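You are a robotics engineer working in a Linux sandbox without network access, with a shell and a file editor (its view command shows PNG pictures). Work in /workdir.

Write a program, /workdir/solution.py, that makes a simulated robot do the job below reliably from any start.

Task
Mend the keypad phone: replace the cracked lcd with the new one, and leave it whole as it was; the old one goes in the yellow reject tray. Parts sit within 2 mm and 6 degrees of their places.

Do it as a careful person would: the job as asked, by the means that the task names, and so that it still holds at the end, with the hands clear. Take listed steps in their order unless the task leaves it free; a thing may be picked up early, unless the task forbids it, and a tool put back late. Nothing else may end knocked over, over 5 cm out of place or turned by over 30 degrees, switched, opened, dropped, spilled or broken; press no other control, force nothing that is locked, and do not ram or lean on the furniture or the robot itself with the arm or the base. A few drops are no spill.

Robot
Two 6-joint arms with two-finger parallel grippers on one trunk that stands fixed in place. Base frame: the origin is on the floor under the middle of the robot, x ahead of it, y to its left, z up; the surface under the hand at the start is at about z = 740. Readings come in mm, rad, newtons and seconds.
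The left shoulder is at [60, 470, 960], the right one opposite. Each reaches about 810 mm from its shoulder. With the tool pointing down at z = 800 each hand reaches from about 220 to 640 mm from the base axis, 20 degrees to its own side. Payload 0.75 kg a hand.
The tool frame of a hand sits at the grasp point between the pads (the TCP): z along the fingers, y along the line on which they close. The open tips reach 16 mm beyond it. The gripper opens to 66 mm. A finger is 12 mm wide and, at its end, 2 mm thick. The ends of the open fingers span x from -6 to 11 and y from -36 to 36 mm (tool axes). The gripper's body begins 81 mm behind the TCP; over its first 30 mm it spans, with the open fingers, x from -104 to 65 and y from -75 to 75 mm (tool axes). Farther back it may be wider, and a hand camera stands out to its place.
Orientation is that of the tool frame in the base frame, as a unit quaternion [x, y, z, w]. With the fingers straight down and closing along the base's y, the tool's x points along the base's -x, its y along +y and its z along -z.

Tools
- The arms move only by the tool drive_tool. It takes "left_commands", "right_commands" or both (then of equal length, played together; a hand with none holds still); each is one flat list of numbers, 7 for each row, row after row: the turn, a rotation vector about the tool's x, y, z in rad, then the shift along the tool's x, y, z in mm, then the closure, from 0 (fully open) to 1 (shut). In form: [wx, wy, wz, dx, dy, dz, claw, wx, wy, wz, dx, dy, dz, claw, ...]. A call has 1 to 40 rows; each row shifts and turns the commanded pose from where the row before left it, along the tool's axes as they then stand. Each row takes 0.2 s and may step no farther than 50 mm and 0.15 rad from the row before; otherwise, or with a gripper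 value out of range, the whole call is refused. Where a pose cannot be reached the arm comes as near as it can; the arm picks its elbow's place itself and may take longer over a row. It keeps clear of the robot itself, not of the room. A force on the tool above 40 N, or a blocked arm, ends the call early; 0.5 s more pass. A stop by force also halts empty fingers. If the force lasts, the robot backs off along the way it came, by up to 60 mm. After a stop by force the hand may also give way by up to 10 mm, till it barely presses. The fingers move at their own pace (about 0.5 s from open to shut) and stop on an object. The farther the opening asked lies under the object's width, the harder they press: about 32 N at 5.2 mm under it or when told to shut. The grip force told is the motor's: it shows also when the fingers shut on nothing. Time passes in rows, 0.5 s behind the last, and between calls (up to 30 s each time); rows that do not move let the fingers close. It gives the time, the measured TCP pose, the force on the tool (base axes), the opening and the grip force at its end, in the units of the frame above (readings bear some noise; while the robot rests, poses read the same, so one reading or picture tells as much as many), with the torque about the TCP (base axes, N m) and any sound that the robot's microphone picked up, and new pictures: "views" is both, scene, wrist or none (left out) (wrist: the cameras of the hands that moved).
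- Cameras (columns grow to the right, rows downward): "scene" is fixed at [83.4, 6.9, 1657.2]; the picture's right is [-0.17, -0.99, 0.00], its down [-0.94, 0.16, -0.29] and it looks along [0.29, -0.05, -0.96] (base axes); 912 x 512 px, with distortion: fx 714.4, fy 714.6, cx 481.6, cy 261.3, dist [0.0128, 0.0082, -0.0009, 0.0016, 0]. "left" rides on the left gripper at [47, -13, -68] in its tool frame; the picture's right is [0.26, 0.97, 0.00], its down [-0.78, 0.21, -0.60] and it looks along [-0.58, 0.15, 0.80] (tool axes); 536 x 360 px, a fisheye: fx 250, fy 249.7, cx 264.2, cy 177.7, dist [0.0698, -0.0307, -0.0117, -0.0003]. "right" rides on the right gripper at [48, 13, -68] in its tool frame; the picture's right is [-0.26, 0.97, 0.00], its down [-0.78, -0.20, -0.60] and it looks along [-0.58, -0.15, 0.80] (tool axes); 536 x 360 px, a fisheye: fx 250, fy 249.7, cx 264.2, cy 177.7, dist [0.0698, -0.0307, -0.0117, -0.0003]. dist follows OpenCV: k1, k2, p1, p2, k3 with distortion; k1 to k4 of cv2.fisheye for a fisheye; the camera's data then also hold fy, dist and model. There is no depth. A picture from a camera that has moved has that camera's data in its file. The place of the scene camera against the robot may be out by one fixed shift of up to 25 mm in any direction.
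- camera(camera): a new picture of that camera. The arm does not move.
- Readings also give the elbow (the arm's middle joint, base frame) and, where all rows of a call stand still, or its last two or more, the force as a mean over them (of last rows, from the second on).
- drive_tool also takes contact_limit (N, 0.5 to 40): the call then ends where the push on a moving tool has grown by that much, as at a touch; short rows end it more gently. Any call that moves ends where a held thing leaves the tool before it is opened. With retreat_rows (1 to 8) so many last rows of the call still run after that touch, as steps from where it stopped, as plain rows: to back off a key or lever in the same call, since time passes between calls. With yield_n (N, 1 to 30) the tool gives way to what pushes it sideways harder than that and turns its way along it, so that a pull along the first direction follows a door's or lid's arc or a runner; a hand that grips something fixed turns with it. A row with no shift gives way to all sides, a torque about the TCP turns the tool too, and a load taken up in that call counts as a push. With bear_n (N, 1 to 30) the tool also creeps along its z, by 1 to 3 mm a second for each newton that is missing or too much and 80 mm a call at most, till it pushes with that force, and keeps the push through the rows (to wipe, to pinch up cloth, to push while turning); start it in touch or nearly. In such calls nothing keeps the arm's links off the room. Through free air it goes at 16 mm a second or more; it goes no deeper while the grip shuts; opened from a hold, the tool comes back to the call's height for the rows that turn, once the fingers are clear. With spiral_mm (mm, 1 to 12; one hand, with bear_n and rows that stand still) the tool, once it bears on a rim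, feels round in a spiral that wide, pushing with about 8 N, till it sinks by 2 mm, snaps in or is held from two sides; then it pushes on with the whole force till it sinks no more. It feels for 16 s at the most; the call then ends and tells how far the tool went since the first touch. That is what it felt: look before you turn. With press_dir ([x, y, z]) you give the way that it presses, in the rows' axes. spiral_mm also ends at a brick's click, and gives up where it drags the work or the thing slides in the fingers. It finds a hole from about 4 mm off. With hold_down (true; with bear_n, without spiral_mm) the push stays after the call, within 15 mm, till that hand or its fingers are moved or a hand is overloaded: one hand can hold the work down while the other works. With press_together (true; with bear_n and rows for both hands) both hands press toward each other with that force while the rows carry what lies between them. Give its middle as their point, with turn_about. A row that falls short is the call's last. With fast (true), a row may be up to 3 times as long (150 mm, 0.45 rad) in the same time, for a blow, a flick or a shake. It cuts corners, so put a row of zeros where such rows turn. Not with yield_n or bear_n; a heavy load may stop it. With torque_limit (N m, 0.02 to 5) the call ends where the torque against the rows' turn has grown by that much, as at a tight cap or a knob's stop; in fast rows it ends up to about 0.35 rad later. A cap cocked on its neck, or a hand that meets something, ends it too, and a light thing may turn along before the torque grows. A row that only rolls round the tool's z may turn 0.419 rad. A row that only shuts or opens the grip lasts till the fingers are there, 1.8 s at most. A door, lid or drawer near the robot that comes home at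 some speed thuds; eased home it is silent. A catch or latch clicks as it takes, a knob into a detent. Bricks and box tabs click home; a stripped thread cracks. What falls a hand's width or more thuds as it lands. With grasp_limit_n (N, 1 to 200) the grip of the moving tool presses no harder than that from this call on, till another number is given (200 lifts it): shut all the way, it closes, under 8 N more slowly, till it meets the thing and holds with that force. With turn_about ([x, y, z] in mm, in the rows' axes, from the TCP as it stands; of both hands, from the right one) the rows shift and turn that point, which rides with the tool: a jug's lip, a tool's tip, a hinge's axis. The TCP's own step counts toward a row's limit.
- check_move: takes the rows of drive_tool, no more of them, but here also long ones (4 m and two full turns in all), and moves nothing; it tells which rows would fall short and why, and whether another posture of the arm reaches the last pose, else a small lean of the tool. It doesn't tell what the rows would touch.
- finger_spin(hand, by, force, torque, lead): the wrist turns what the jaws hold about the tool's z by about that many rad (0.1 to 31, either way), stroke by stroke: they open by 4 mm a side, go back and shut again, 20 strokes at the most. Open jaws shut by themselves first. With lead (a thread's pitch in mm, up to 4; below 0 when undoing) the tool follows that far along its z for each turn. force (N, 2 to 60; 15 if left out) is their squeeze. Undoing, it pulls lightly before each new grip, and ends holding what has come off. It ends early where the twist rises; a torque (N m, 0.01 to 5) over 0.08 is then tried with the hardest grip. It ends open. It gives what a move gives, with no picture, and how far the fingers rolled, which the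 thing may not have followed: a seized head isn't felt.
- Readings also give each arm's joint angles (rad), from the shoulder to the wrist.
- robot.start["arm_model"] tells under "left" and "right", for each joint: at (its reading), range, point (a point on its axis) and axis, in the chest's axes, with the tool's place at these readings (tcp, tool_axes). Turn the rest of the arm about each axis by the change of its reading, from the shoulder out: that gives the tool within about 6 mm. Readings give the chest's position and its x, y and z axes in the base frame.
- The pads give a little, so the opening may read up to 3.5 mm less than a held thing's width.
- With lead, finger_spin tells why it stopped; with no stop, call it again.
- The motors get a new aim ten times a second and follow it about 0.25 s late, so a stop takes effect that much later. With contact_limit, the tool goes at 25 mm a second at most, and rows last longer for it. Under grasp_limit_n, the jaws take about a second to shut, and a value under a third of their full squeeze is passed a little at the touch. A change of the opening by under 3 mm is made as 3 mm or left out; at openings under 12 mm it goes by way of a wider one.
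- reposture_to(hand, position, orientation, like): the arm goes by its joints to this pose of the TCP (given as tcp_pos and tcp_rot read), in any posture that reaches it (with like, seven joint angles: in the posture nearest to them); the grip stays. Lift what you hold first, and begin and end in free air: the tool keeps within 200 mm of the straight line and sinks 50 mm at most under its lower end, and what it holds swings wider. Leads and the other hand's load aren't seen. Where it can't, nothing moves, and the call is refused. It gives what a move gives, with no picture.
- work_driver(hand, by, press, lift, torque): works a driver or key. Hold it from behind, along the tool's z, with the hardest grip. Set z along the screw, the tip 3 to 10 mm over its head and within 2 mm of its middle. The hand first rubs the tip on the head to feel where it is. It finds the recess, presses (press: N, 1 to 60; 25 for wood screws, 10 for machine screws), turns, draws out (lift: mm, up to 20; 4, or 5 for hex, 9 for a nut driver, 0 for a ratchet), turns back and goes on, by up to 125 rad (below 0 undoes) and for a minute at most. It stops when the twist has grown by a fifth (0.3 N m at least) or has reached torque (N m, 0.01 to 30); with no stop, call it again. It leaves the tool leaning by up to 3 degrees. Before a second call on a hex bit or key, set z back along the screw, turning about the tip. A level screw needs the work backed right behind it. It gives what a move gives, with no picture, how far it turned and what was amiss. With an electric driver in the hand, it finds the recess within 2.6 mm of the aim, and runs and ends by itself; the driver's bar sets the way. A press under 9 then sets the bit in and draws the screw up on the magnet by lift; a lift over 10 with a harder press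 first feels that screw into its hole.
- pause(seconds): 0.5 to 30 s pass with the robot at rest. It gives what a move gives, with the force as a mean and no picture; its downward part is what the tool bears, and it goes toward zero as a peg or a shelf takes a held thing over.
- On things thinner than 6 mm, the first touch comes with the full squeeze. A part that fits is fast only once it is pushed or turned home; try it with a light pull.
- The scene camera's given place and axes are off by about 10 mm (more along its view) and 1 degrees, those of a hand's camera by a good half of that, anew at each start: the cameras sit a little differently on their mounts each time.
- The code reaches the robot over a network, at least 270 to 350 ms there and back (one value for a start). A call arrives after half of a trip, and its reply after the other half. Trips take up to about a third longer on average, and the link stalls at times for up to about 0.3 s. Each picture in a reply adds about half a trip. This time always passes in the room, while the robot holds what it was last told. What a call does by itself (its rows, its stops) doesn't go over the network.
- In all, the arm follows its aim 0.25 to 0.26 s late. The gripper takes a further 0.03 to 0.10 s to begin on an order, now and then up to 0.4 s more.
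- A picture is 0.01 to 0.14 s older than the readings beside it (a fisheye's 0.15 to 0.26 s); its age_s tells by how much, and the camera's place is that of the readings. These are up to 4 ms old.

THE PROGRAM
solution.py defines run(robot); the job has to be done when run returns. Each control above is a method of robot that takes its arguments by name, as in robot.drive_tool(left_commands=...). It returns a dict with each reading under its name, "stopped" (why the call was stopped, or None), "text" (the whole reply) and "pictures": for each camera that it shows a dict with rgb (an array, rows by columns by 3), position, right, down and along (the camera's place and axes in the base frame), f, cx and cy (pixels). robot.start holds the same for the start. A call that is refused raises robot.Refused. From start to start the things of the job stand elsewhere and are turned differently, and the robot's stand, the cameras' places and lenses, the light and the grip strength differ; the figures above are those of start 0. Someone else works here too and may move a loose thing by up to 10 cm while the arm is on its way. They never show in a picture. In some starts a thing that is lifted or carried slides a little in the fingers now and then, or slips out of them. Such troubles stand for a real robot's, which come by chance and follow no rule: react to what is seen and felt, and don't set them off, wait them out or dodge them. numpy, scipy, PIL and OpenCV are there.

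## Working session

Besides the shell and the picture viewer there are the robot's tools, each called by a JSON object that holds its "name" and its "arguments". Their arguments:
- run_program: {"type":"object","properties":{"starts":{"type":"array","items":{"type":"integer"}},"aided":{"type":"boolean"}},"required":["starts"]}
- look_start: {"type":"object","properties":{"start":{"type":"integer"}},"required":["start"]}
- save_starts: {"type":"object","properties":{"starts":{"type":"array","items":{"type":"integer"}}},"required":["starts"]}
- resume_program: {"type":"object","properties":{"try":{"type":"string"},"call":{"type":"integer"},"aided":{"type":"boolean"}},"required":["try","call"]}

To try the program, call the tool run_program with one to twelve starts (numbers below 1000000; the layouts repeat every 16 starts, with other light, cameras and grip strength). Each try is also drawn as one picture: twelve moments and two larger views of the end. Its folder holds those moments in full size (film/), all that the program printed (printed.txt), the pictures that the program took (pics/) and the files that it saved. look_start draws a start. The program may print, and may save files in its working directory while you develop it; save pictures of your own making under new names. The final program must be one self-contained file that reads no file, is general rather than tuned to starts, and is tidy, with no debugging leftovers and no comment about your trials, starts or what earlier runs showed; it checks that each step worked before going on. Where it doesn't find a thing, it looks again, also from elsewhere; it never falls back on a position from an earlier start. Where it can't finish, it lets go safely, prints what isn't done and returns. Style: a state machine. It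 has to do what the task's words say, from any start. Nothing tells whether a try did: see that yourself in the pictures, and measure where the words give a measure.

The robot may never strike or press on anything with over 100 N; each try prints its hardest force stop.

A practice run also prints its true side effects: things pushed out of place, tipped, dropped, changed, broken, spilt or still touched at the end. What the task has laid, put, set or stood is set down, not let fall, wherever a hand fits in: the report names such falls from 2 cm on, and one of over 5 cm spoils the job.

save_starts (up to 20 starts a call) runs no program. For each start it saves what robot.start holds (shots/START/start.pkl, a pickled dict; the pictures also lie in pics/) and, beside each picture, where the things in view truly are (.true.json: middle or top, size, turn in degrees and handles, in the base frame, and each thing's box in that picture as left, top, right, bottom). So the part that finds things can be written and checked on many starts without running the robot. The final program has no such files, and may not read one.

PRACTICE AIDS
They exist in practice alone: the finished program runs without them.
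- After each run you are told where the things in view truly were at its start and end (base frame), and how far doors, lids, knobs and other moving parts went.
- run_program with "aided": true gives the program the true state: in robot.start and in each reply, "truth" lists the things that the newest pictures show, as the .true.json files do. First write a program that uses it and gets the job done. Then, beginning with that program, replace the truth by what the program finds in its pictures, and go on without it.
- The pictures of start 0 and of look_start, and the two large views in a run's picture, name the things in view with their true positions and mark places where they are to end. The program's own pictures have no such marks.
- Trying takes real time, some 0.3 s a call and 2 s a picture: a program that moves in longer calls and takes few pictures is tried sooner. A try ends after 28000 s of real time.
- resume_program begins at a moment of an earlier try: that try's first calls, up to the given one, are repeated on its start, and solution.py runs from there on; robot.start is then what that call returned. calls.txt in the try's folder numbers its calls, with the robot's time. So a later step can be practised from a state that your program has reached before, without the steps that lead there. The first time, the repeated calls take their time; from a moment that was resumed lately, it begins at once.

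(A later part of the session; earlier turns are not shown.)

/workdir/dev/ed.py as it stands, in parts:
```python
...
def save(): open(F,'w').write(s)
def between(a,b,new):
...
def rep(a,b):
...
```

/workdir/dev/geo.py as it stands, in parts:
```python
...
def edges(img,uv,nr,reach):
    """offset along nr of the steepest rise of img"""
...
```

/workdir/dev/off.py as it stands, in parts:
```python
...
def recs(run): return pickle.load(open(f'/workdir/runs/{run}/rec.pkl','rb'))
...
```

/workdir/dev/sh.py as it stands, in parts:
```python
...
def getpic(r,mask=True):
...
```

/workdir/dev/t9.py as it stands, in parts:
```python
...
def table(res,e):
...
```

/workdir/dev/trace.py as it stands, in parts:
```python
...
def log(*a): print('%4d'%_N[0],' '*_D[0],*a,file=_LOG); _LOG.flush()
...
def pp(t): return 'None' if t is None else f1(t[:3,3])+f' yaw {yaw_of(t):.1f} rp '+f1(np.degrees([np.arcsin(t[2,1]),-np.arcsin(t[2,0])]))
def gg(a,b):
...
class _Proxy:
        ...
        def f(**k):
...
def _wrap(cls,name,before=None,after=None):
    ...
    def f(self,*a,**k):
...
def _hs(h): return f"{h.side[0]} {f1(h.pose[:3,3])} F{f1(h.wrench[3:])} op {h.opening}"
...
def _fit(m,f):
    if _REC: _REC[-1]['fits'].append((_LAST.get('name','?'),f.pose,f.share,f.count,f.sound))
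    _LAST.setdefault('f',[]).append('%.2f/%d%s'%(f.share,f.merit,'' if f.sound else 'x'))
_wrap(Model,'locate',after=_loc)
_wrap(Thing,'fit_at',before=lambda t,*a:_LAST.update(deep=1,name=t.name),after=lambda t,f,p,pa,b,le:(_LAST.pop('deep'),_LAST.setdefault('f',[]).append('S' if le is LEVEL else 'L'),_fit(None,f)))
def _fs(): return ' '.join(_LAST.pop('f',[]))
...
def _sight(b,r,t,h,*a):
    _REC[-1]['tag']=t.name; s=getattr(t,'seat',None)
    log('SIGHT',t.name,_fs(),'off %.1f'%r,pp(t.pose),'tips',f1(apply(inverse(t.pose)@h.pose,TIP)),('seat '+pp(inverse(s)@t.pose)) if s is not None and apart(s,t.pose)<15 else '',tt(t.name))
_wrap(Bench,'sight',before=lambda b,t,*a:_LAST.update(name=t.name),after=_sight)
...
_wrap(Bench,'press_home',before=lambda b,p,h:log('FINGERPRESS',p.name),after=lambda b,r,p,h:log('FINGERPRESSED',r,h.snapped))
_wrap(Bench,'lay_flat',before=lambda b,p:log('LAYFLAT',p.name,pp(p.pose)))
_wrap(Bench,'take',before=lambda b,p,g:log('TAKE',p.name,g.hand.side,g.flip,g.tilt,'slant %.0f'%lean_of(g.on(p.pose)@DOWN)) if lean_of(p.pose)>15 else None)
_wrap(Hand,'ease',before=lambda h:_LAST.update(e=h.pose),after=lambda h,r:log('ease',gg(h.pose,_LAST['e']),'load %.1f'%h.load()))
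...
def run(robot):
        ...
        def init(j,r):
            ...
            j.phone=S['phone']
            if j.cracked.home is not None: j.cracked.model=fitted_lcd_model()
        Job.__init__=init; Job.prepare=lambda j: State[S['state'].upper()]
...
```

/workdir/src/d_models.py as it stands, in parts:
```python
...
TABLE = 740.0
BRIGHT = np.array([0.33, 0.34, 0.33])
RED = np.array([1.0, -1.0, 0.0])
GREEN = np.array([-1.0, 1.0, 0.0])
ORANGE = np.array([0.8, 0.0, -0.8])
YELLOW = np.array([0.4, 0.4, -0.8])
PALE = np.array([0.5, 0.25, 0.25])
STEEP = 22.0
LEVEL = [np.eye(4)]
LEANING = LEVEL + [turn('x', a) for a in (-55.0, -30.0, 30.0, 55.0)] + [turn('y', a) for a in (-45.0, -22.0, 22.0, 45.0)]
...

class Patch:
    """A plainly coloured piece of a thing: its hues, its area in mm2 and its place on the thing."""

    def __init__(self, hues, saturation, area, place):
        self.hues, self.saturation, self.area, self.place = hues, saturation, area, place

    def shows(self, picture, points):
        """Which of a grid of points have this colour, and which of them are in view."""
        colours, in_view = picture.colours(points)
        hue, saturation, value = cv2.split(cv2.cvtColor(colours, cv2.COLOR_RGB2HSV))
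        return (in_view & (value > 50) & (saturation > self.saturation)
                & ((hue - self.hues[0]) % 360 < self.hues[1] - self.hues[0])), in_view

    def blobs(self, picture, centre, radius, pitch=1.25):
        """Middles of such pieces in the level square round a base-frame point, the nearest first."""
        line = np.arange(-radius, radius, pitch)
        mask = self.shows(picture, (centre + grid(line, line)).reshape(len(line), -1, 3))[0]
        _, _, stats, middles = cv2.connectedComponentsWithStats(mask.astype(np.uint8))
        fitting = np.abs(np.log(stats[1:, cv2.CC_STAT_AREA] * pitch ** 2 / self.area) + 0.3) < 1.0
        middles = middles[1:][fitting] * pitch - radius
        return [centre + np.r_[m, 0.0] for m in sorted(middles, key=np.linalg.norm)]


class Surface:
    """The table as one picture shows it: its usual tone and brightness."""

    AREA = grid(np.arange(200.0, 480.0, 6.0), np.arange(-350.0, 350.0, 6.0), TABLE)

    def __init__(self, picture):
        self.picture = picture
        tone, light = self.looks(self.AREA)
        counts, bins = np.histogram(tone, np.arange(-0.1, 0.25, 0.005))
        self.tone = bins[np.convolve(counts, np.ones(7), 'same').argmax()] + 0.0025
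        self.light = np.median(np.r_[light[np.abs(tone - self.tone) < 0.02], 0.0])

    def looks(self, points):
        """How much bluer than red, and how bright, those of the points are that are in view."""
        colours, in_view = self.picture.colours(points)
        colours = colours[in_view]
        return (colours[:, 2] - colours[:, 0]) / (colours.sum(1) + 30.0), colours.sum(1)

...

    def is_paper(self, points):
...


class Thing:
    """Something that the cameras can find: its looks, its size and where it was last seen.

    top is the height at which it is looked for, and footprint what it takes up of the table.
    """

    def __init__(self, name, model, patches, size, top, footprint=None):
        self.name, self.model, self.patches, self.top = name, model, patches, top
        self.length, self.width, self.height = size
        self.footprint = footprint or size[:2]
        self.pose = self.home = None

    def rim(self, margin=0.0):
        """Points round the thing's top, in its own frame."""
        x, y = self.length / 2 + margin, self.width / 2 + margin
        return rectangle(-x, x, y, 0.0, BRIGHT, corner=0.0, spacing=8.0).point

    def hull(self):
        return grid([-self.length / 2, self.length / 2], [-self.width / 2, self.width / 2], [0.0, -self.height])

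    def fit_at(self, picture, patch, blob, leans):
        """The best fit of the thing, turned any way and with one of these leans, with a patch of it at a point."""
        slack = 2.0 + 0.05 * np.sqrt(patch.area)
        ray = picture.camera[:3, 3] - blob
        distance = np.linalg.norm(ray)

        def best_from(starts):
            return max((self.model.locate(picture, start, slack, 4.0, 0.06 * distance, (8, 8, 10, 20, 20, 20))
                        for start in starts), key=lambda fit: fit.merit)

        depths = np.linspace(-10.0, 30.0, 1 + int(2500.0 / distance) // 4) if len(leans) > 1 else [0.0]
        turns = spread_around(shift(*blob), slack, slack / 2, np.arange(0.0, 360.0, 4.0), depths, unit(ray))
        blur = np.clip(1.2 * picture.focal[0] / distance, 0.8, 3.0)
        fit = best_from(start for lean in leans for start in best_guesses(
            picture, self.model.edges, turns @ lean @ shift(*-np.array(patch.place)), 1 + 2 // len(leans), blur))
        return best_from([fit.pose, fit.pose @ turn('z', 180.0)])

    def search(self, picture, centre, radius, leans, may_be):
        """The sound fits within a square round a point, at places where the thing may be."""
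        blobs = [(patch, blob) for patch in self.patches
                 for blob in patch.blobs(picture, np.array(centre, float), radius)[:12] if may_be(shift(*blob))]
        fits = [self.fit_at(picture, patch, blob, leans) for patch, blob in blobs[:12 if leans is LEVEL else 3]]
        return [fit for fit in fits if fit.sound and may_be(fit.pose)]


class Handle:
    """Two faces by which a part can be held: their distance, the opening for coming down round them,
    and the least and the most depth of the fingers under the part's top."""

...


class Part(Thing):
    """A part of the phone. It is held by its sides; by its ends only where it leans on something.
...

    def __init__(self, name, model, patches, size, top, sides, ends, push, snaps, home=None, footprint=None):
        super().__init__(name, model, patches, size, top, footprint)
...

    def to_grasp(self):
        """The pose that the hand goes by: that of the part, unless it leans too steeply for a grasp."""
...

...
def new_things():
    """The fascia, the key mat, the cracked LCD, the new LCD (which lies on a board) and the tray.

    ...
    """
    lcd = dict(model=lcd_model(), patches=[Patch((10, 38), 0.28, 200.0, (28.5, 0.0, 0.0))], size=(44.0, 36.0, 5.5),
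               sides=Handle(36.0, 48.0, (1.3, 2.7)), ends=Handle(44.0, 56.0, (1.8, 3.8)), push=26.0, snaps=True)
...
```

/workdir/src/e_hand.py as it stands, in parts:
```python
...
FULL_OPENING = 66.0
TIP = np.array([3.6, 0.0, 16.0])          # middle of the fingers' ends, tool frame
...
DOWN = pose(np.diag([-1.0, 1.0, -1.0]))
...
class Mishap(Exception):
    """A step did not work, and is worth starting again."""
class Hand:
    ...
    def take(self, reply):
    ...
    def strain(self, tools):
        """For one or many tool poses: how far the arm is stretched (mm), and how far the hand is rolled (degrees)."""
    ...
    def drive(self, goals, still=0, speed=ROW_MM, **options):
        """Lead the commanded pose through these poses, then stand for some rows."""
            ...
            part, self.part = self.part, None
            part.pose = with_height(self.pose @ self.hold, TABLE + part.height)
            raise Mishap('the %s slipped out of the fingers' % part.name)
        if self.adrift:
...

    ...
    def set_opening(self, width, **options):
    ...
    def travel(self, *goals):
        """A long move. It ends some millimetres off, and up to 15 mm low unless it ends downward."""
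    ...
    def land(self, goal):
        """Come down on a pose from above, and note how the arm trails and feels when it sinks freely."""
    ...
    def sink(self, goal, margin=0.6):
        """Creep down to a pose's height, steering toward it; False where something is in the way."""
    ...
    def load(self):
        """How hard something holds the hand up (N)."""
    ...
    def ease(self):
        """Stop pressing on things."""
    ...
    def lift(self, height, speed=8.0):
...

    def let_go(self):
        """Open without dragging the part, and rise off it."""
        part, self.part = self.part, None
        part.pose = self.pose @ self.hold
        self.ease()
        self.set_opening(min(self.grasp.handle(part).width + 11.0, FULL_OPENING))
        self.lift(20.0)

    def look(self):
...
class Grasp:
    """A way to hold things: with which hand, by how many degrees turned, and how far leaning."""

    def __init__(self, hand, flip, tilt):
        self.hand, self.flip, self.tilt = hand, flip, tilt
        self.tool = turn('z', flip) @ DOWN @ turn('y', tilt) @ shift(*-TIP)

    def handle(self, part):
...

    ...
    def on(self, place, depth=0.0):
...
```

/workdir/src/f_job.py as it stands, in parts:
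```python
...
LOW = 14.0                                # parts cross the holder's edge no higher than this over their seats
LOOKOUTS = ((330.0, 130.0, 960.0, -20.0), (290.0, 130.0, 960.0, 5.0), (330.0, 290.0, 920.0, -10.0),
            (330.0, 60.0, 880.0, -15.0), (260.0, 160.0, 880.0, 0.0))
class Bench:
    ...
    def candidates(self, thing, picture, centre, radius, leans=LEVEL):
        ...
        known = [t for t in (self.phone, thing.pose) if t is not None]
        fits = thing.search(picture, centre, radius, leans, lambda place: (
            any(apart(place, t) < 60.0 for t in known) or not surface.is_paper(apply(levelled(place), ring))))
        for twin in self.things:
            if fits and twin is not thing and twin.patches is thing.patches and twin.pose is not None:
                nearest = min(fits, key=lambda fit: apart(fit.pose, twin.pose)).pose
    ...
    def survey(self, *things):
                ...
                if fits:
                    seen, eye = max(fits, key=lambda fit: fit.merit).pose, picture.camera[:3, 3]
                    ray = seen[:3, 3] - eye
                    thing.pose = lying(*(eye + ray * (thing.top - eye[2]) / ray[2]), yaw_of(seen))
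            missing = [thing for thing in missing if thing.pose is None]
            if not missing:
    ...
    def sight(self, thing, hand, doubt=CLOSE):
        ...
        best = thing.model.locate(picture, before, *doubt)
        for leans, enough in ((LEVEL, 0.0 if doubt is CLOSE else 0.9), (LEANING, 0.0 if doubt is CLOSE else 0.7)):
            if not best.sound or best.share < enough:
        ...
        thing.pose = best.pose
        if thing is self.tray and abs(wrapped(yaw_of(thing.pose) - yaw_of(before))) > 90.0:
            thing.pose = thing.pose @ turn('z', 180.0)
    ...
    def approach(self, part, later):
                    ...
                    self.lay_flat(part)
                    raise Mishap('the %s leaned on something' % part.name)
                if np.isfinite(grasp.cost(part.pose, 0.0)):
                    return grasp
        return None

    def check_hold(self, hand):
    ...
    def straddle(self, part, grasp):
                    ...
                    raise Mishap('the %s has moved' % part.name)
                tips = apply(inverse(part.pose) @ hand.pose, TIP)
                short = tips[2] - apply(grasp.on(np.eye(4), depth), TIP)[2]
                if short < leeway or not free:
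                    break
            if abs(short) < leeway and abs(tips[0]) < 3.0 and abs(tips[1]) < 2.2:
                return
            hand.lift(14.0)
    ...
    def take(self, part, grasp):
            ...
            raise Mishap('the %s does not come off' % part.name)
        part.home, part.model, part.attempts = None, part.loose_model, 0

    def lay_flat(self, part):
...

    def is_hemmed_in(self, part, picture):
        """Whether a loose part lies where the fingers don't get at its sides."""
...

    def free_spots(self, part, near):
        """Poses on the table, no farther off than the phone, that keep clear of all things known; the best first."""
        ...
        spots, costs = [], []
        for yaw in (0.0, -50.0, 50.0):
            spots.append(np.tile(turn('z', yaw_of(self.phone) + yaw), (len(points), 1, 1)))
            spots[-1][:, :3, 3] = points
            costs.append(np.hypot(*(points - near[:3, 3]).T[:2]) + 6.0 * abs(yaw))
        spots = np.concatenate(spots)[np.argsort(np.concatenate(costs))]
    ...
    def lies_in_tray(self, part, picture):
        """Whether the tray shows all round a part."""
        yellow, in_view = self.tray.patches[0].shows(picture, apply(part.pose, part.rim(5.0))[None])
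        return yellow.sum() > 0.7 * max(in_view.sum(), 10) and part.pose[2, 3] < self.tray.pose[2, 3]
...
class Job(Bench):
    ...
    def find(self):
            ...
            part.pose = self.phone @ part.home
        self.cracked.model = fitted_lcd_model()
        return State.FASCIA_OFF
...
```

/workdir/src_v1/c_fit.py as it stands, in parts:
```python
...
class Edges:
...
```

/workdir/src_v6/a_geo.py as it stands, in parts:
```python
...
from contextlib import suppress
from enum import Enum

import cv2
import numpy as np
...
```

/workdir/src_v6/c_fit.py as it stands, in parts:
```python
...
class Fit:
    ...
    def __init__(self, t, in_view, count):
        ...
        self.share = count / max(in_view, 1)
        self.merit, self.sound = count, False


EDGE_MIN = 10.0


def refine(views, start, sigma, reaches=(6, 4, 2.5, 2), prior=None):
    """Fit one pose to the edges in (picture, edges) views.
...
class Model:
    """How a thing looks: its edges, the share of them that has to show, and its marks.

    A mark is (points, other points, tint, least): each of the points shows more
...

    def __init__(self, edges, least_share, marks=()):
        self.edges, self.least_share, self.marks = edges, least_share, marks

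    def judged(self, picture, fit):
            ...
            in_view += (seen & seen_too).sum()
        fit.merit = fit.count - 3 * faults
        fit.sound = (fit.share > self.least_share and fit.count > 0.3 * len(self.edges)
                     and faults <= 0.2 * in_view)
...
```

View /workdir/pics/m.png

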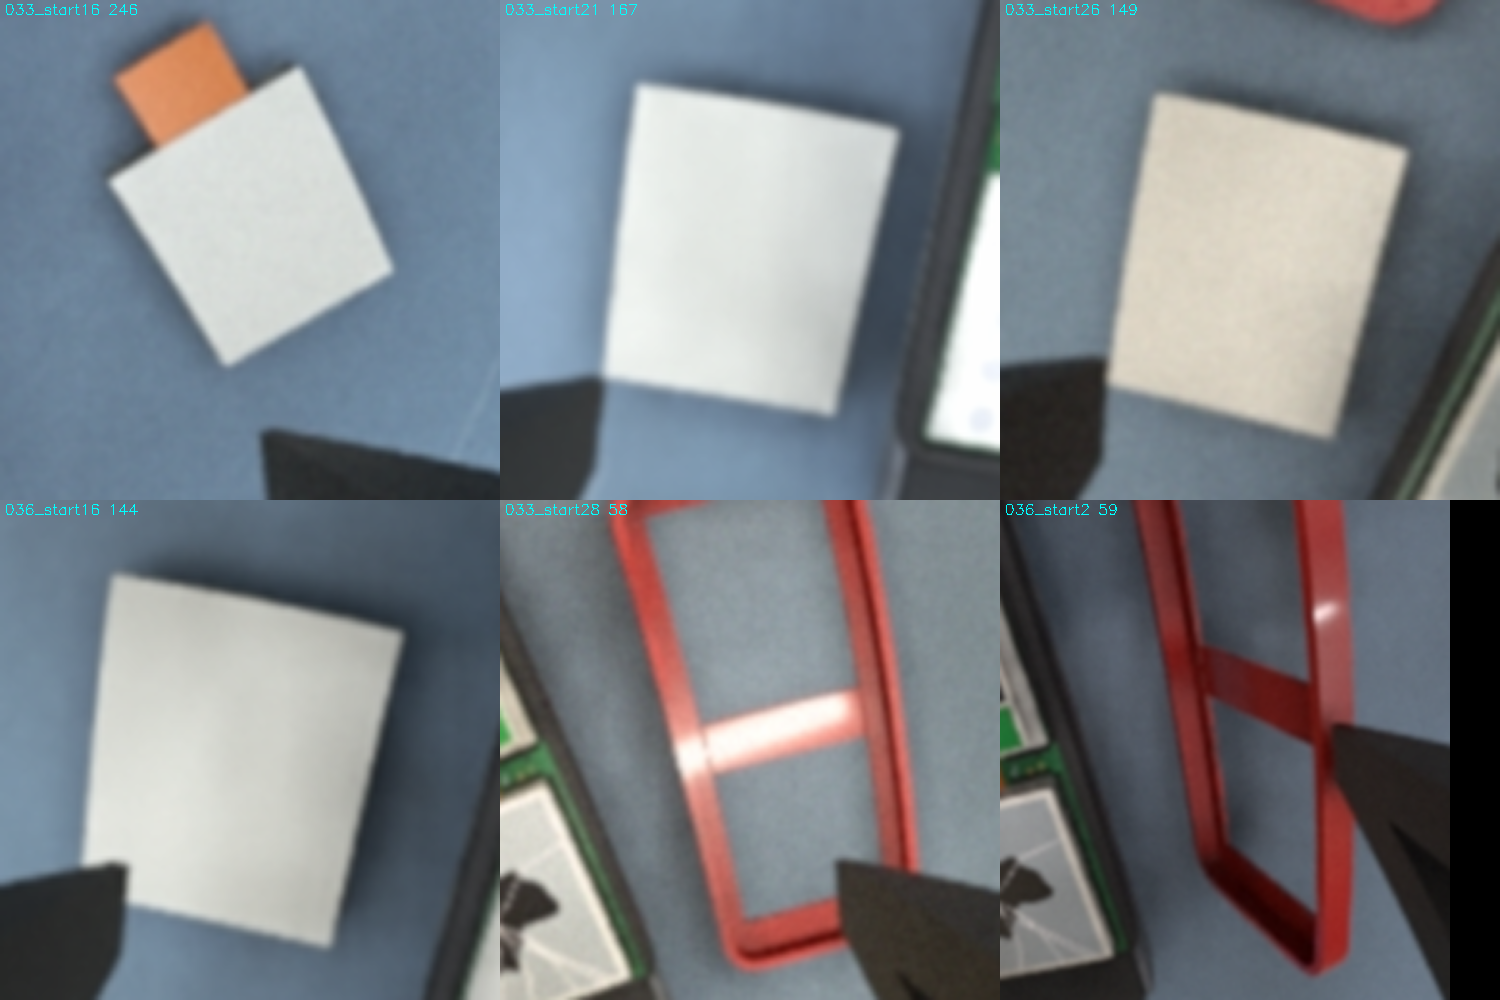

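```bash
cd /workdir; cp -r src src_v7; python3 - <<'E'
exec(open('/workdir/dev/ed.py').read())
load('c_fit.py')
rep("        self.merit, self.sound = count, False\n","        self.merit, self.sound, self.model = count, False, None\n")
rep('''EDGE_MIN = 10.0
''','''EDGE_MIN = 10.0
LEVEL = [np.eye(4)]
LEANING = LEVEL + [turn('x', a) for a in (-55.0, -30.0, 30.0, 55.0)] + [turn('y', a) for a in (-45.0, -22.0, 22.0, 45.0)]
''')
rep('''    """How a thing looks: its edges, the share of them that has to show, and its marks.
''','''    """How a thing looks: its edges, the share of them that has to show, its patches of colour and its marks.
''')
rep('''    def __init__(self, edges, least_share, marks=()):
        self.edges, self.least_share, self.marks = edges, least_share, marks
''','''    def __init__(self, edges, least_share, patches, marks=()):
        self.edges, self.least_share, self.patches, self.marks = edges, least_share, patches, marks
''')
rep("        fit.merit = fit.count - 3 * faults\n","        fit.merit, fit.model = fit.count - 3 * faults, self\n")
s=s.rstrip('\n')+'''

    def fit_at(self, picture, patch, blob, leans):
        """The best fit of the thing, turned any way and with one of these leans, with a patch of it at a point."""
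        slack = 2.0 + 0.05 * np.sqrt(patch.area)
        ray = picture.camera[:3, 3] - blob
        distance = np.linalg.norm(ray)

        def best_from(starts):
            return max((self.locate(picture, start, slack, 4.0, 0.06 * distance, (8, 8, 10, 20, 20, 20))
                        for start in starts), key=lambda fit: fit.merit)

        depths = np.linspace(-10.0, 30.0, 1 + int(2500.0 / distance) // 4) if len(leans) > 1 else [0.0]
        turns = spread_around(shift(*blob), slack, slack / 2, np.arange(0.0, 360.0, 4.0), depths, unit(ray))
        blur = np.clip(1.2 * picture.focal[0] / distance, 0.8, 3.0)
        fit = best_from(start for lean in leans for start in best_guesses(
            picture, self.edges, turns @ lean @ shift(*-np.array(patch.place)), 1 + 2 // len(leans), blur))
        return best_from([fit.pose, fit.pose @ turn('z', 180.0)])

    def search(self, picture, centre, radius, leans, may_be):
        """The sound fits within a square round a point, at places where the thing may be."""
        blobs = [(patch, blob) for patch in self.patches
                 for blob in patch.blobs(picture, np.array(centre, float), radius)[:12] if may_be(shift(*blob))]
        fits = [self.fit_at(picture, patch, blob, leans) for patch, blob in blobs[:12 if leans is LEVEL else 3]]
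        return [fit for fit in fits if fit.sound and may_be(fit.pose)]


'''
save()

load('d_models.py')
between('LEVEL = [np.eye(4)]','class Surface:','''

class Patch:
    """A plainly coloured piece of a thing: its area in mm2, its place on the thing, its hues and least saturation.

    Without hues it is white: far paler than most of what lies round it.
    """

    def __init__(self, area, place=(0.0, 0.0, 0.0), hues=None, saturation=0.28):
        self.area, self.place, self.hues, self.saturation = area, place, hues, saturation

    def shows(self, picture, points):
        """Which of a grid of points have this colour, and which of them are in view."""
        colours, in_view = picture.colours(points)
        if self.hues is None:
            paleness = colours.min(-1)
            return in_view & (paleness > 1.4 * np.median(np.r_[paleness[in_view], 0.0])), in_view
        hue, saturation, value = cv2.split(cv2.cvtColor(colours, cv2.COLOR_RGB2HSV))
        return (in_view & (value > 50) & (saturation > self.saturation)
                & ((hue - self.hues[0]) % 360 < self.hues[1] - self.hues[0])), in_view

    def blobs(self, picture, centre, radius, pitch=1.25):
        """Middles of such pieces in the level square round a base-frame point, the nearest first."""
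        line = np.arange(-radius, radius, pitch)
        mask = self.shows(picture, (centre + grid(line, line)).reshape(len(line), -1, 3))[0]
        _, _, stats, middles = cv2.connectedComponentsWithStats(mask.astype(np.uint8))
        fitting = np.abs(np.log(stats[1:, cv2.CC_STAT_AREA] * pitch ** 2 / self.area) + 0.3) < 1.0
        middles = middles[1:][fitting] * pitch - radius
        return [centre + np.r_[m, 0.0] for m in sorted(middles, key=np.linalg.norm)]


def fascia_model(plate=0.0):
    """A red frame with two windows, whose plate lies so far under the top."""
    return Model(rectangle(-57.0, 57.0, 25.0, 0.0, RED, drop=6.2, corner=10.0)
                 + rectangle(-46.5, -7.5, 18.2, -plate, RED, drop=0.45, hole=True)
                 + rectangle(3.65, 49.25, 18.2, -plate, RED, drop=0.45, hole=True),
                 0.6, [Patch(2600.0, (-2.0, 0.0, 0.0), (-18, 16))])


def mat_model():
    """Twelve dark keys, and a row with a green, a grey and a red one."""
    def key(row, column, tint):
        x, y = 8.6 * (row - 2), 11.5 * (column - 1)
        return rectangle(x - 3.85, x + 3.85, 5.3, 0.0, tint, corner=1.2, y=y, spacing=2.7)

    grey, side = grid([-18.7, -15.7], [-2.5, 0.0, 2.5]), np.array([0.0, 11.5, 0.0])
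    return Model(sum((key(row, column, -BRIGHT) for row in range(1, 5) for column in range(3)),
                     key(0, 0, 1.5 * GREEN) + key(0, 2, RED)), 0.42,
                 [Patch(80.0, (-17.2, -11.5, 0.0), (85, 170), 0.25), Patch(80.0, (-17.2, 11.5, 0.0), (-18, 12), 0.3)],
                 [(grey - side, grey, GREEN, 8.0), (grey + side, grey, RED, 12.0)])


def mat_back_model():
    """An evenly white rectangle."""
    border = rectangle(-21.5, 21.5, 15.0, 0.0, BRIGHT, corner=3.0, spacing=8.0).point
    return Model(rectangle(-24.0, 24.0, 17.5, 0.0, PALE, spacing=2.5), 0.8, [Patch(1900.0)],
                 [(0.5 * border, border, BRIGHT, 15.0)])


def tab_model(edges, depth, marks):
    """An LCD with these edges and marks, and an orange tab so far under the top at one end."""
    tab = grid([30.0, 31.5, 33.0], [-4.5, -1.5, 1.5, 4.5], -depth)
    return Model(edges + rectangle(25.0, 36.0, 8.0, -depth, ORANGE, sides='XyY', spacing=1.3), 0.55,
                 [Patch(200.0, (28.5, 0.0, 0.0), (10, 38))], marks + [(tab, tab - (15.0, 0.0, -depth), ORANGE, 15.0)])


def lcd_model():
    """A glass in a pale frame."""
    frame = rectangle(-20.6, 20.6, 16.6, 0.0, BRIGHT, corner=4.0, spacing=6.0)
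    return tab_model(rectangle(-22.0, 22.0, 18.0, 0.0, PALE, drop=np.nan, sides='xyY')
                     + segment((22.0, -16.5, 0), (22.0, -9.5, 0), (1, 0, 0), PALE, np.nan)
                     + segment((22.0, 9.5, 0), (22.0, 16.5, 0), (1, 0, 0), PALE, np.nan)
                     + segment((22.0, -6.0, 0), (22.0, 6.0, 0), (1, 0, 0), -ORANGE, np.nan)
                     + rectangle(-20.5, 20.5, 16.5, 0.0, BRIGHT, hole=True),
                     3.6, [(frame.point, frame.point - 4.5 * frame.out, BRIGHT, 0.0)])


def lcd_back_model():
    border = rectangle(-20.6, 20.6, 16.6, 0.0, BRIGHT, corner=4.0, spacing=6.0).point
    return tab_model(rectangle(-22.0, 22.0, 18.0, 0.0, PALE), 1.7, [(0.6 * border, border, BRIGHT, 25.0)])


def fitted_lcd_model():
    """The LCD in the opened phone, next to the white sheet that lies under the keys."""
    lcd = lcd_model()
    lcd.edges += rectangle(38.1, 78.2, 19.2, -3.8, BRIGHT, corner=3.0)
    return lcd


def tray_model():
    return Model(rectangle(-55.0, 55.0, 45.0, 0.0, YELLOW, drop=22.0, corner=11.0, spacing=3.0),
                 0.6, [Patch(10500.0, hues=(36, 65), saturation=0.45)])


''')
between('class Thing:','    def rim(self','''class Thing:
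    """Something that the cameras can find: its looks, its size and where it was last seen.

    looks are the models of the faces that it may turn up, and model is the one that was last seen.
    top is the height at which it is looked for, and footprint what it takes up of the table.
    """

    def __init__(self, name, model, size, top, footprint=None):
        self.name, self.front, self.top = name, model, top
        self.length, self.width, self.height = size
        self.footprint = footprint or size[:2]
        self.pose = self.home = self.back = None
        self.show(model)

    def show(self, model):
        self.model, self.looks = model, [model]

''')
between('    def fit_at(self','class Handle:','\n')
between('    def __init__(self, name, model, patches, size, top, sides','    def to_grasp','''    def __init__(self, name, faces, size, top, sides, ends, push, snaps, home=None, footprint=None):
        super().__init__(name, faces[0], size, top, footprint)
        self.back, self.sides, self.ends = faces[1], sides, ends
        self.push, self.snaps, self.home = push, snaps, home
        self.seat = self.grasp = None
        self.attempts = 0

    def has_fallen(self, over):
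        """Note that the part fell from over a place, and may lie on either face."""
        self.pose = with_height(levelled(over), TABLE + self.height)
        self.model, self.looks = self.front, [self.front, self.back]

''')
between("    lcd = dict(model=",None,'''    lcd = dict(faces=(lcd_model(), lcd_back_model()), size=(44.0, 36.0, 5.5), push=26.0, snaps=True,
               sides=Handle(36.0, 48.0, (1.3, 2.7)), ends=Handle(44.0, 56.0, (1.8, 3.8)))
    return (Part('fascia', (fascia_model(), fascia_model(6.2)), (114.0, 50.0, 7.0), TABLE + 34.0,
                 sides=Handle(50.0, 60.0, (3.8, 5.8)), ends=Handle(11.2, 28.0, (5.0, 9.0)),
                 push=33.0, snaps=True, home=shift()),
            Part('key mat', (mat_model(), mat_back_model()), (48.0, 35.0, 7.2), TABLE + 35.0,
                 sides=Handle(35.0, 48.0, (1.9, 3.8)), ends=Handle(48.0, 60.0, (4.5, 8.0)),
                 push=7.0, snaps=False, home=shift(27.0, 0.0, 1.0)),
            Part('cracked LCD', top=TABLE + 32.5, home=shift(-27.0, 0.0, -1.5), footprint=(72.0, 36.0), **lcd),
            Part('new LCD', top=TABLE + 17.0, footprint=(90.0, 75.0), **lcd),
            Thing('tray', tray_model(), (110.0, 90.0, 22.0), TABLE + 22.0))


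''')
save()

load('e_hand.py')
rep("            part.pose = with_height(self.pose @ self.hold, TABLE + part.height)\n","            part.has_fallen(self.pose @ self.hold)\n")
rep('''    """A way to hold things: with which hand, by how many degrees turned, and how far leaning."""

    def __init__(self, hand, flip, tilt):
        self.hand, self.flip, self.tilt = hand, flip, tilt
        self.tool = turn('z', flip) @ DOWN @ turn('y', tilt) @ shift(*-TIP)
''','''    """A way to hold things: with which hand, by how many degrees turned, how far leaning, and how far off the middle.

    With a tilt below 0 the hand leans to the side of its camera.
    """

    def __init__(self, hand, flip, tilt, off=(0.0, 0.0, 0.0)):
        self.hand, self.flip, self.tilt = hand, flip, tilt
        self.tool = turn('z', flip) @ shift(*off) @ DOWN @ turn('y', tilt) @ shift(*-TIP)
''')
rep('''    def let_go(self):
        """Open without dragging the part, and rise off it."""
        part, self.part = self.part, None
        part.pose = self.pose @ self.hold
        self.ease()
        self.set_opening(min(self.grasp.handle(part).width + 11.0, FULL_OPENING))
        self.lift(20.0)
''','''    def let_go(self, back_off=0.0):
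        """Open without dragging the part, and rise off it."""
        part, self.part = self.part, None
        part.pose = self.pose @ self.hold
        self.ease()
        self.set_opening(min(self.grasp.handle(part).width + 11.0, FULL_OPENING))
        if back_off:
            self.drive([self.command @ shift(z=-back_off)], still=1, speed=10.0)
        self.lift(20.0)
''')
save()

load('f_job.py')
between('        fits = thing.search(','        for twin in','''
        def may_be(model, place):
            if model is thing.back and within(place[:3, 3], self.phone, HOLDER, -4.0):
                return False
            return any(apart(place, t) < 60.0 for t in known) or not surface.is_paper(apply(levelled(place), ring))

        fits = [fit for model in thing.looks
                for fit in model.search(picture, centre, radius, leans, partial(may_be, model))]
''')
rep("twin.patches is thing.patches","twin.front is thing.front")
rep('''                    seen, eye = max(fits, key=lambda fit: fit.merit).pose, picture.camera[:3, 3]
                    ray = seen[:3, 3] - eye
                    thing.pose = lying(*(eye + ray * (thing.top - eye[2]) / ray[2]), yaw_of(seen))
''','''                    best, eye = max(fits, key=lambda fit: fit.merit), picture.camera[:3, 3]
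                    ray = best.pose[:3, 3] - eye
                    thing.pose = lying(*(eye + ray * (thing.top - eye[2]) / ray[2]), yaw_of(best.pose))
                    thing.model = best.model
''')
between("        for leans, enough in ((LEVEL","        if thing is self.tray and","""        for leans, enough in ((LEVEL, 0.9 * len(thing.looks)), (LEANING, 0.7)):
            if not best.sound or (doubt is not CLOSE and best.share < enough):
                for fit in self.candidates(thing, picture, before[:3, 3], 150.0, leans):
                    if abs(fit.pose[2, 3] - TABLE - 20.0) < 40.0 and (not best.sound or fit.merit > 1.07 * best.merit):
                        best = fit
        if not best.sound:
            return np.inf
        thing.pose, thing.model = best.pose, best.model
""")
rep('''                    raise Mishap('the %s leaned on something' % part.name)
''','''                    raise Mishap('the %s leaned on something' % part.name)
                if part.model is part.back and part is not self.cracked:
                    self.turn_over(part)
                    raise Mishap('the %s lay on its face' % part.name)
''')
rep('''                tips = apply(inverse(part.pose) @ hand.pose, TIP)
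                short = tips[2] - apply(grasp.on(np.eye(4), depth), TIP)[2]
                if short < leeway or not free:
                    break
            if abs(short) < leeway and abs(tips[0]) < 3.0 and abs(tips[1]) < 2.2:
''','''                miss = apply(inverse(part.pose) @ hand.pose, TIP) - apply(grasp.on(np.eye(4), depth), TIP)
                if miss[2] < leeway or not free:
                    break
            if (np.abs(miss) < (3.0, 2.2, leeway)).all():
''')
rep("        part.home, part.model, part.attempts = None, part.loose_model, 0\n","""        part.home, part.attempts = None, 0
        if part.model is not part.back and lean_of(part.pose) < STEEP:
            part.show(part.front)
""")
rep('''    def is_hemmed_in(self''','''    def turn_over(self, part):
        """Lay a part that lies on its face where there is room, raise it past upright by one end, and let it tip."""
        def headroom(spot):
            """The height of what lies under the gripper's body when that lies level."""
            under = apply(spot @ turn('z', grasp.flip), grid(np.arange(-230.0, -50.0, 15.0), np.arange(-75.0, 76.0, 15.0)))
            return max(height * within(under, at, size, 5.0).any() for at, size, height in self.obstacles(part))

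        def turning_spots(g):
            spots = self.free_spots(part, part.pose, (0.0, 180.0))
            start, end = (Grasp(g.hand, g.flip, tilt) for tilt in TURN_OVER)
            stretch, roll = g.hand.strain(spots @ end.tool)
            return spots[np.isfinite(g.cost(spots, 20.0) + start.cost(spots, 20.0))
                         & (stretch > FOLDED) & (np.abs(roll) < 90.0)]

        grasp = min(self.grasps, key=lambda g: g.cost(part.pose, 4.0))
        hand = self.view(part, grasp)
        if part.model is not part.back or np.isinf(grasp.cost(part.pose, 0.0)):
            return
        spots = sorted(turning_spots(grasp), key=headroom)
        self.pick(part, grasp)
        self.set_down(hand, np.reshape(spots, (-1, 4, 4)))
        start, end = (Grasp(hand, grasp.flip, tilt, (16.0, 0.0, -1.2)) for tilt in TURN_OVER)
        self.view(part, grasp)
        spot = with_height(levelled(part.pose), TABLE)
        self.take(part, start)
        goal = with_height(end.on(spot), TABLE + LEVEL_HAND + headroom(spot))
        hand.travel(with_height(hand.pose, goal[2, 3] + 20.0), raised(goal, 44.0))
        hand.land(raised(goal, 20.0))
        hand.sink(goal)
        hand.let_go(back_off=45.0)
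        part.has_fallen(spot @ turn('z', 180.0))
        hand.travel(raised(hand.pose, 30.0), raised(grasp.on(spot), 110.0))

    def is_hemmed_in(self''')
rep("def free_spots(self, part, near):","def free_spots(self, part, near, yaws=(0.0, -50.0, 50.0)):")
rep("for yaw in (0.0, -50.0, 50.0):\n","for yaw in yaws:\n")
rep("+ 6.0 * abs(yaw))","+ 6.0 * (abs(yaw) % 180.0))")
rep("self.tray.patches[0]","self.tray.model.patches[0]")
rep("self.cracked.model = fitted_lcd_model()","self.cracked.show(fitted_lcd_model())")
rep('''LOOKOUTS = (''','''TURN_OVER = (26, -78)                     # the hand's tilt before and after it turns a part over
LEVEL_HAND = 64.0                         # height of the TCP at which a nearly level hand clears what is under it
FOLDED = 335.0                            # least distance from shoulder to wrist for a nearly level hand
LOOKOUTS = (''')
save()
load('a_geo.py'); rep("from enum import Enum\n","from enum import Enum\nfrom functools import partial\n"); save()
p='/workdir/dev/trace.py'; s=open(p).read()
s=s.replace("_wrap(Thing,'fit_at',before=lambda t,*a:_LAST.update(deep=1,name=t.name)","_wrap(Bench,'candidates',before=lambda b,t,*a:_LAST.update(name=t.name))\n_wrap(Bench,'turn_over',before=lambda b,p:log('TURNOVER',p.name,pp(p.pose)))\n_wrap(Hand,'travel',after=lambda h,r,*g:log('travel',_hs(h),'slant %.0f'%lean_of(h.pose@DOWN),'miss',gg(g[-1],h.pose)) if lean_of(g[-1]@DOWN)>40 else None)\n_wrap(Model,'fit_at',before=lambda t,*a:_LAST.update(deep=1)")
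s=s.replace("log('SIGHT',t.name,_fs()","log('SIGHT',t.name+('(BACK)' if t.model is t.back else ''),_fs()")
s=s.replace("f.pose,f.share,f.count,f.sound))","f.pose,f.share,f.count,f.sound,f.model.edges.point.shape[0]))")
s=s.replace("if lean_of(p.pose)>15 else None","if lean_of(p.pose)>15 or g.tilt>0 else None")
s=s.replace("j.cracked.model=fitted_lcd_model()","j.cracked.show(fitted_lcd_model())")
s=s.replace("_wrap(Hand,'let_go'","#")
open(p,'w').write(s)
p='/workdir/dev/sum.sh'; s=open(p).read(); s=s.replace("'LAYFLAT',","'LAYFLAT','TURNOVER',"); open(p,'w').write(s)
E
./mk.sh; cd dev; cat > t40.py <<'E'
from sh import *
import time
class R: pass
B=Bench.__new__(Bench); B.things=B.fascia,B.mat,B.cracked,B.new,B.tray=new_things()
ims=[]
for run,name,n0,n1,ph in (('033_start16','cracked',246,420,(376,30)),('033_start21','mat',167,260,(426,80)),('033_start26','mat',149,240,(476,80)),('036_start16','mat',144,146,(376,30)),('033_start28','fascia',58,130,(426,-70)),('037_start32','fascia',51,70,(376,30))):
    t=getattr(B,name); B.phone=lying(*ph,774,-90)
    for r in [r for r in recs(run) if n0<=r['n']<=n1 and not r['tag'].startswith('hold')][:14]:
        tr=[v for k,v in r.get('truth',{}).items() if k==t.name.lower()]
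        if tr: c=tr[0]['centre']
        t.has_fallen(shift(c[0]+15,c[1]+5,0)); p=getpic(r); t0=time.time()
        fits=B.candidates(t,p,t.pose[:3,3],150 if r['pose'] is not None else 450)
        print(run,r['n'],r['tag'][:5],'d%.0f'%np.linalg.norm(p.camera[:3,3]-c),c if tr else '-',[('B' if f.model is t.back else 'F')+'%.2f/%d '%(f.share,f.merit)+pp(f.pose) for f in fits])
    t.pose=None
E
python3 t40.py | cut -c1-200
```

```text
033_start16 246 crack d166 [291.0, 36.0, 742.0] ['B0.91/92 [288.0 51.5 740.6] yaw -55.4 rp [1.8 -3.0]']
033_start16 249 crack d223 [291.0, 36.0, 742.0] ['B0.90/82 [292.8 49.3 738.5] yaw -56.1 rp [5.0 -4.1]']
033_start16 252 crack d147 [291.0, 36.0, 742.0] ['B0.86/71 [287.5 49.7 740.0] yaw -54.5 rp [0.9 -9.5]']
033_start16 255 crack d200 [291.0, 36.0, 742.0] ['B0.93/94 [291.1 50.1 743.7] yaw -55.9 rp [3.0 -2.7]']
033_start16 258 crack d218 [291.0, 36.0, 742.0] []
033_start16 260 scene d1220 - []
033_start16 264  d277 [291.0, 36.0, 742.0] []
033_start16 267  d308 [291.0, 36.0, 742.0] []
033_start16 270  d301 [291.0, 36.0, 742.0] ['B0.99/100 [287.5 36.3 747.1] yaw -51.6 rp [-1.6 -2.3]']
033_start16 273  d330 [291.0, 36.0, 742.0] ['B0.93/94 [307.5 44.0 741.8] yaw -55.4 rp [3.2 -3.0]']
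033_start16 276  d341 [291.0, 36.0, 742.0] []
033_start16 279  d393 [291.0, 36.0, 742.0] []
033_start16 282  d189 [291.0, 36.0, 742.0] []
033_start16 285  d211 [291.0, 36.0, 742.0] []
033_start21 167 key m d161 [376.0, 46.0, 744.0] []
033_start21 170 key m d229 [376.0, 46.0, 744.0] ['B1.00/54 [372.1 64.7 767.5] yaw -97.5 rp [-2.0 10.3]']
033_start21 173 key m d161 [376.0, 46.0, 744.0] ['B0.98/52 [375.6 60.7 759.4] yaw 83.3 rp [1.0 -9.5]']
033_start21 176 key m d208 [376.0, 46.0, 744.0] []
033_start21 179 key m d212 [376.0, 46.0, 744.0] ['B0.83/55 [371.3 55.2 765.7] yaw -96.3 rp [1.0 17.7]']
033_start21 181 scene d956 - ['B1.00/66 [347.9 60.6 805.0] yaw 84.0 rp [-10.0 22.8]']
033_start21 185  d294 [376.0, 46.0, 744.0] ['B0.88/43 [367.2 60.7 741.0] yaw 83.2 rp [3.2 -1.8]']
033_start21 188  d333 [376.0, 46.0, 744.0] ['B1.00/33 [376.8 56.0 749.1] yaw -90.4 rp [-0.2 2.9]']
033_start21 191  d320 [376.0, 46.0, 744.0] ['B1.00/66 [354.2 47.9 760.4] yaw 86.8 rp [-9.6 -9.4]']
033_start21 194  d358 [376.0, 46.0, 744.0] ['B1.00/66 [364.4 36.7 778.2] yaw 85.4 rp [-5.0 6.5]']
033_start21 197  d344 [376.0, 46.0, 744.0] ['B1.00/36 [341.7 73.4 762.3] yaw -94.9 rp [0.4 4.7]']
033_start21 200  d416 [376.0, 46.0, 744.0] []
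033_start21 203  d216 [376.0, 46.0, 744.0] ['B0.95/63 [371.7 55.9 745.6] yaw -96.8 rp [13.4 1.5]']
033_start21 206  d236 [376.0, 46.0, 744.0] ['B1.00/66 [364.9 45.4 763.9] yaw 85.4 rp [-6.0 5.7]']
033_start26 149 key m d156 [420.0, 109.0, 744.0] ['B0.84/53 [422.4 101.9 759.6] yaw -80.8 rp [-0.6 10.3]']
033_start26 152 key m d216 [420.0, 109.0, 744.0] ['B1.00/66 [423.3 107.3 768.4] yaw -81.4 rp [-0.9 7.3]']
033_start26 155 key m d146 [420.0, 109.0, 744.0] ['B1.00/50 [422.0 105.0 758.4] yaw 99.4 rp [-0.2 -5.2]']
033_start26 158 key m d210 [420.0, 109.0, 744.0] ['B0.94/60 [426.4 99.8 757.6] yaw -84.0 rp [-8.4 8.9]']
033_start26 161 key m d202 [420.0, 109.0, 744.0] ['B0.82/54 [418.5 97.6 765.8] yaw 102.9 rp [-7.2 -15.5]']
033_start26 163 scene d1223 - []
033_start26 167  d298 [420.0, 109.0, 744.0] ['B1.00/66 [411.1 91.9 759.0] yaw 102.0 rp [-11.7 -2.3]']
033_start26 170  d376 [420.0, 109.0, 744.0] ['B1.00/66 [414.8 84.1 760.4] yaw -87.2 rp [1.3 -3.6]']
033_start26 173  d324 [420.0, 109.0, 744.0] []
033_start26 176  d398 [420.0, 109.0, 744.0] ['B1.00/66 [411.6 85.1 759.8] yaw 93.1 rp [-1.7 4.0]']
033_start26 179  d321 [420.0, 109.0, 744.0] ['B1.00/66 [409.1 114.7 778.7] yaw 102.3 rp [-4.0 -2.6]', 'B1.00/31 [509.4 -5.0 748.7] yaw -89.9 rp [1.8 -1.8]']
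033_start26 182  d472 [420.0, 109.0, 744.0] ['B1.00/60 [538.0 98.8 727.9] yaw -93.9 rp [-3.1 0.5]']
033_start26 185  d240 [420.0, 109.0, 744.0] ['B1.00/49 [412.2 93.3 750.8] yaw -81.3 rp [8.5 -4.0]']
033_start26 188  d284 [420.0, 109.0, 744.0] ['B1.00/66 [418.5 88.9 751.6] yaw 92.5 rp [-1.7 2.8]']
036_start16 144  d140 [318.0, 1.0, 744.0] ['B0.83/50 [318.5 0.2 759.9] yaw -88.5 rp [-1.2 9.5]']
033_start28 58 fasci d174 [358.0, -51.0, 743.0] []
033_start28 61 fasci d239 [358.0, -51.0, 743.0] ['F0.74/178 [361.3 -53.8 744.2] yaw 87.7 rp [-1.1 2.9]', 'B0.96/235 [360.9 -53.7 742.7] yaw -92.4 rp [2.4 -1.8]']
033_start28 64 fasci d238 [358.0, -51.0, 743.0] ['F0.76/213 [364.9 -47.1 743.8] yaw -92.5 rp [2.3 2.5]', 'B1.00/282 [364.7 -48.9 745.3] yaw -92.8 rp [1.2 0.0]']
033_start28 67 fasci d167 [358.0, -51.0, 743.0] ['F0.66/162 [361.5 -51.5 745.4] yaw -92.0 rp [-0.3 0.7]', 'B0.98/247 [361.4 -49.9 745.0] yaw -92.3 rp [2.4 -1.3]']
033_start28 70 fasci d170 [358.0, -51.0, 743.0] ['F0.76/207 [360.7 -48.6 739.5] yaw -92.2 rp [1.9 0.6]', 'B1.00/271 [360.5 -48.8 744.8] yaw -92.2 rp [0.6 -0.2]']
033_start28 73 fasci d114 [358.0, -51.0, 743.0] ['F0.63/172 [358.0 -47.9 744.4] yaw -92.1 rp [2.1 -0.2]', 'B0.98/269 [358.2 -47.9 744.5] yaw -92.0 rp [0.7 -0.4]']
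033_start28 78 fasci d163 [358.0, -51.0, 743.0] ['F0.62/165 [361.0 -51.7 745.3] yaw -92.0 rp [0.4 1.3]', 'B0.97/265 [361.0 -49.4 744.9] yaw -92.4 rp [2.2 -1.3]']
033_start28 81 fasci d142 [305.0, -17.0, 743.0] []
033_start28 86 fasci d189 [305.0, -17.0, 743.0] ['F0.72/154 [306.1 -17.4 733.5] yaw -93.5 rp [-7.0 6.6]', 'B0.98/209 [306.4 -18.5 741.2] yaw -92.6 rp [1.7 -0.7]']
033_start28 89 fasci d158 [305.0, -17.0, 743.0] ['F0.63/179 [307.7 -15.2 744.3] yaw -92.4 rp [1.6 -0.9]', 'B0.99/278 [307.5 -15.2 744.4] yaw -92.4 rp [2.5 -0.9]']
033_start28 92 fasci d224 [305.0, -17.0, 743.0] ['F0.80/225 [307.3 -18.4 742.7] yaw -92.5 rp [2.4 -3.5]', 'B0.99/280 [307.5 -16.3 744.6] yaw -92.5 rp [2.6 -1.5]']
033_start28 95 fasci d234 [305.0, -17.0, 743.0] ['F0.84/237 [307.8 -19.2 743.0] yaw -92.6 rp [2.5 -3.5]', 'B0.98/277 [307.9 -17.0 744.7] yaw -92.6 rp [2.3 -1.4]']
033_start28 128 fasci d173 [295.0, 4.0, 743.0] ['F0.62/171 [297.9 5.7 744.4] yaw -92.3 rp [1.7 -0.9]', 'B0.96/266 [297.9 5.8 744.5] yaw -92.4 rp [2.5 -1.1]']
037_start32 56 fasci d159 [292.0, 191.0, 743.0] ['F0.96/264 [290.4 186.8 747.4] yaw -101.0 rp [0.8 -1.0]', 'B0.72/199 [290.5 186.7 752.8] yaw -101.0 rp [0.6 -0.5]']
037_start32 59 fasci d103 [292.0, 191.0, 743.0] ['F0.95/244 [290.6 187.2 747.3] yaw -100.9 rp [0.4 -0.8]', 'B0.66/165 [290.8 188.3 747.9] yaw 79.0 rp [0.5 1.2]']
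037_start32 65 fasci d87 [292.0, 191.0, 743.0] ['F0.96/247 [290.7 187.6 747.1] yaw -101.0 rp [0.4 -0.7]', 'B0.66/166 [290.7 187.9 747.5] yaw 79.0 rp [0.3 0.7]']
```

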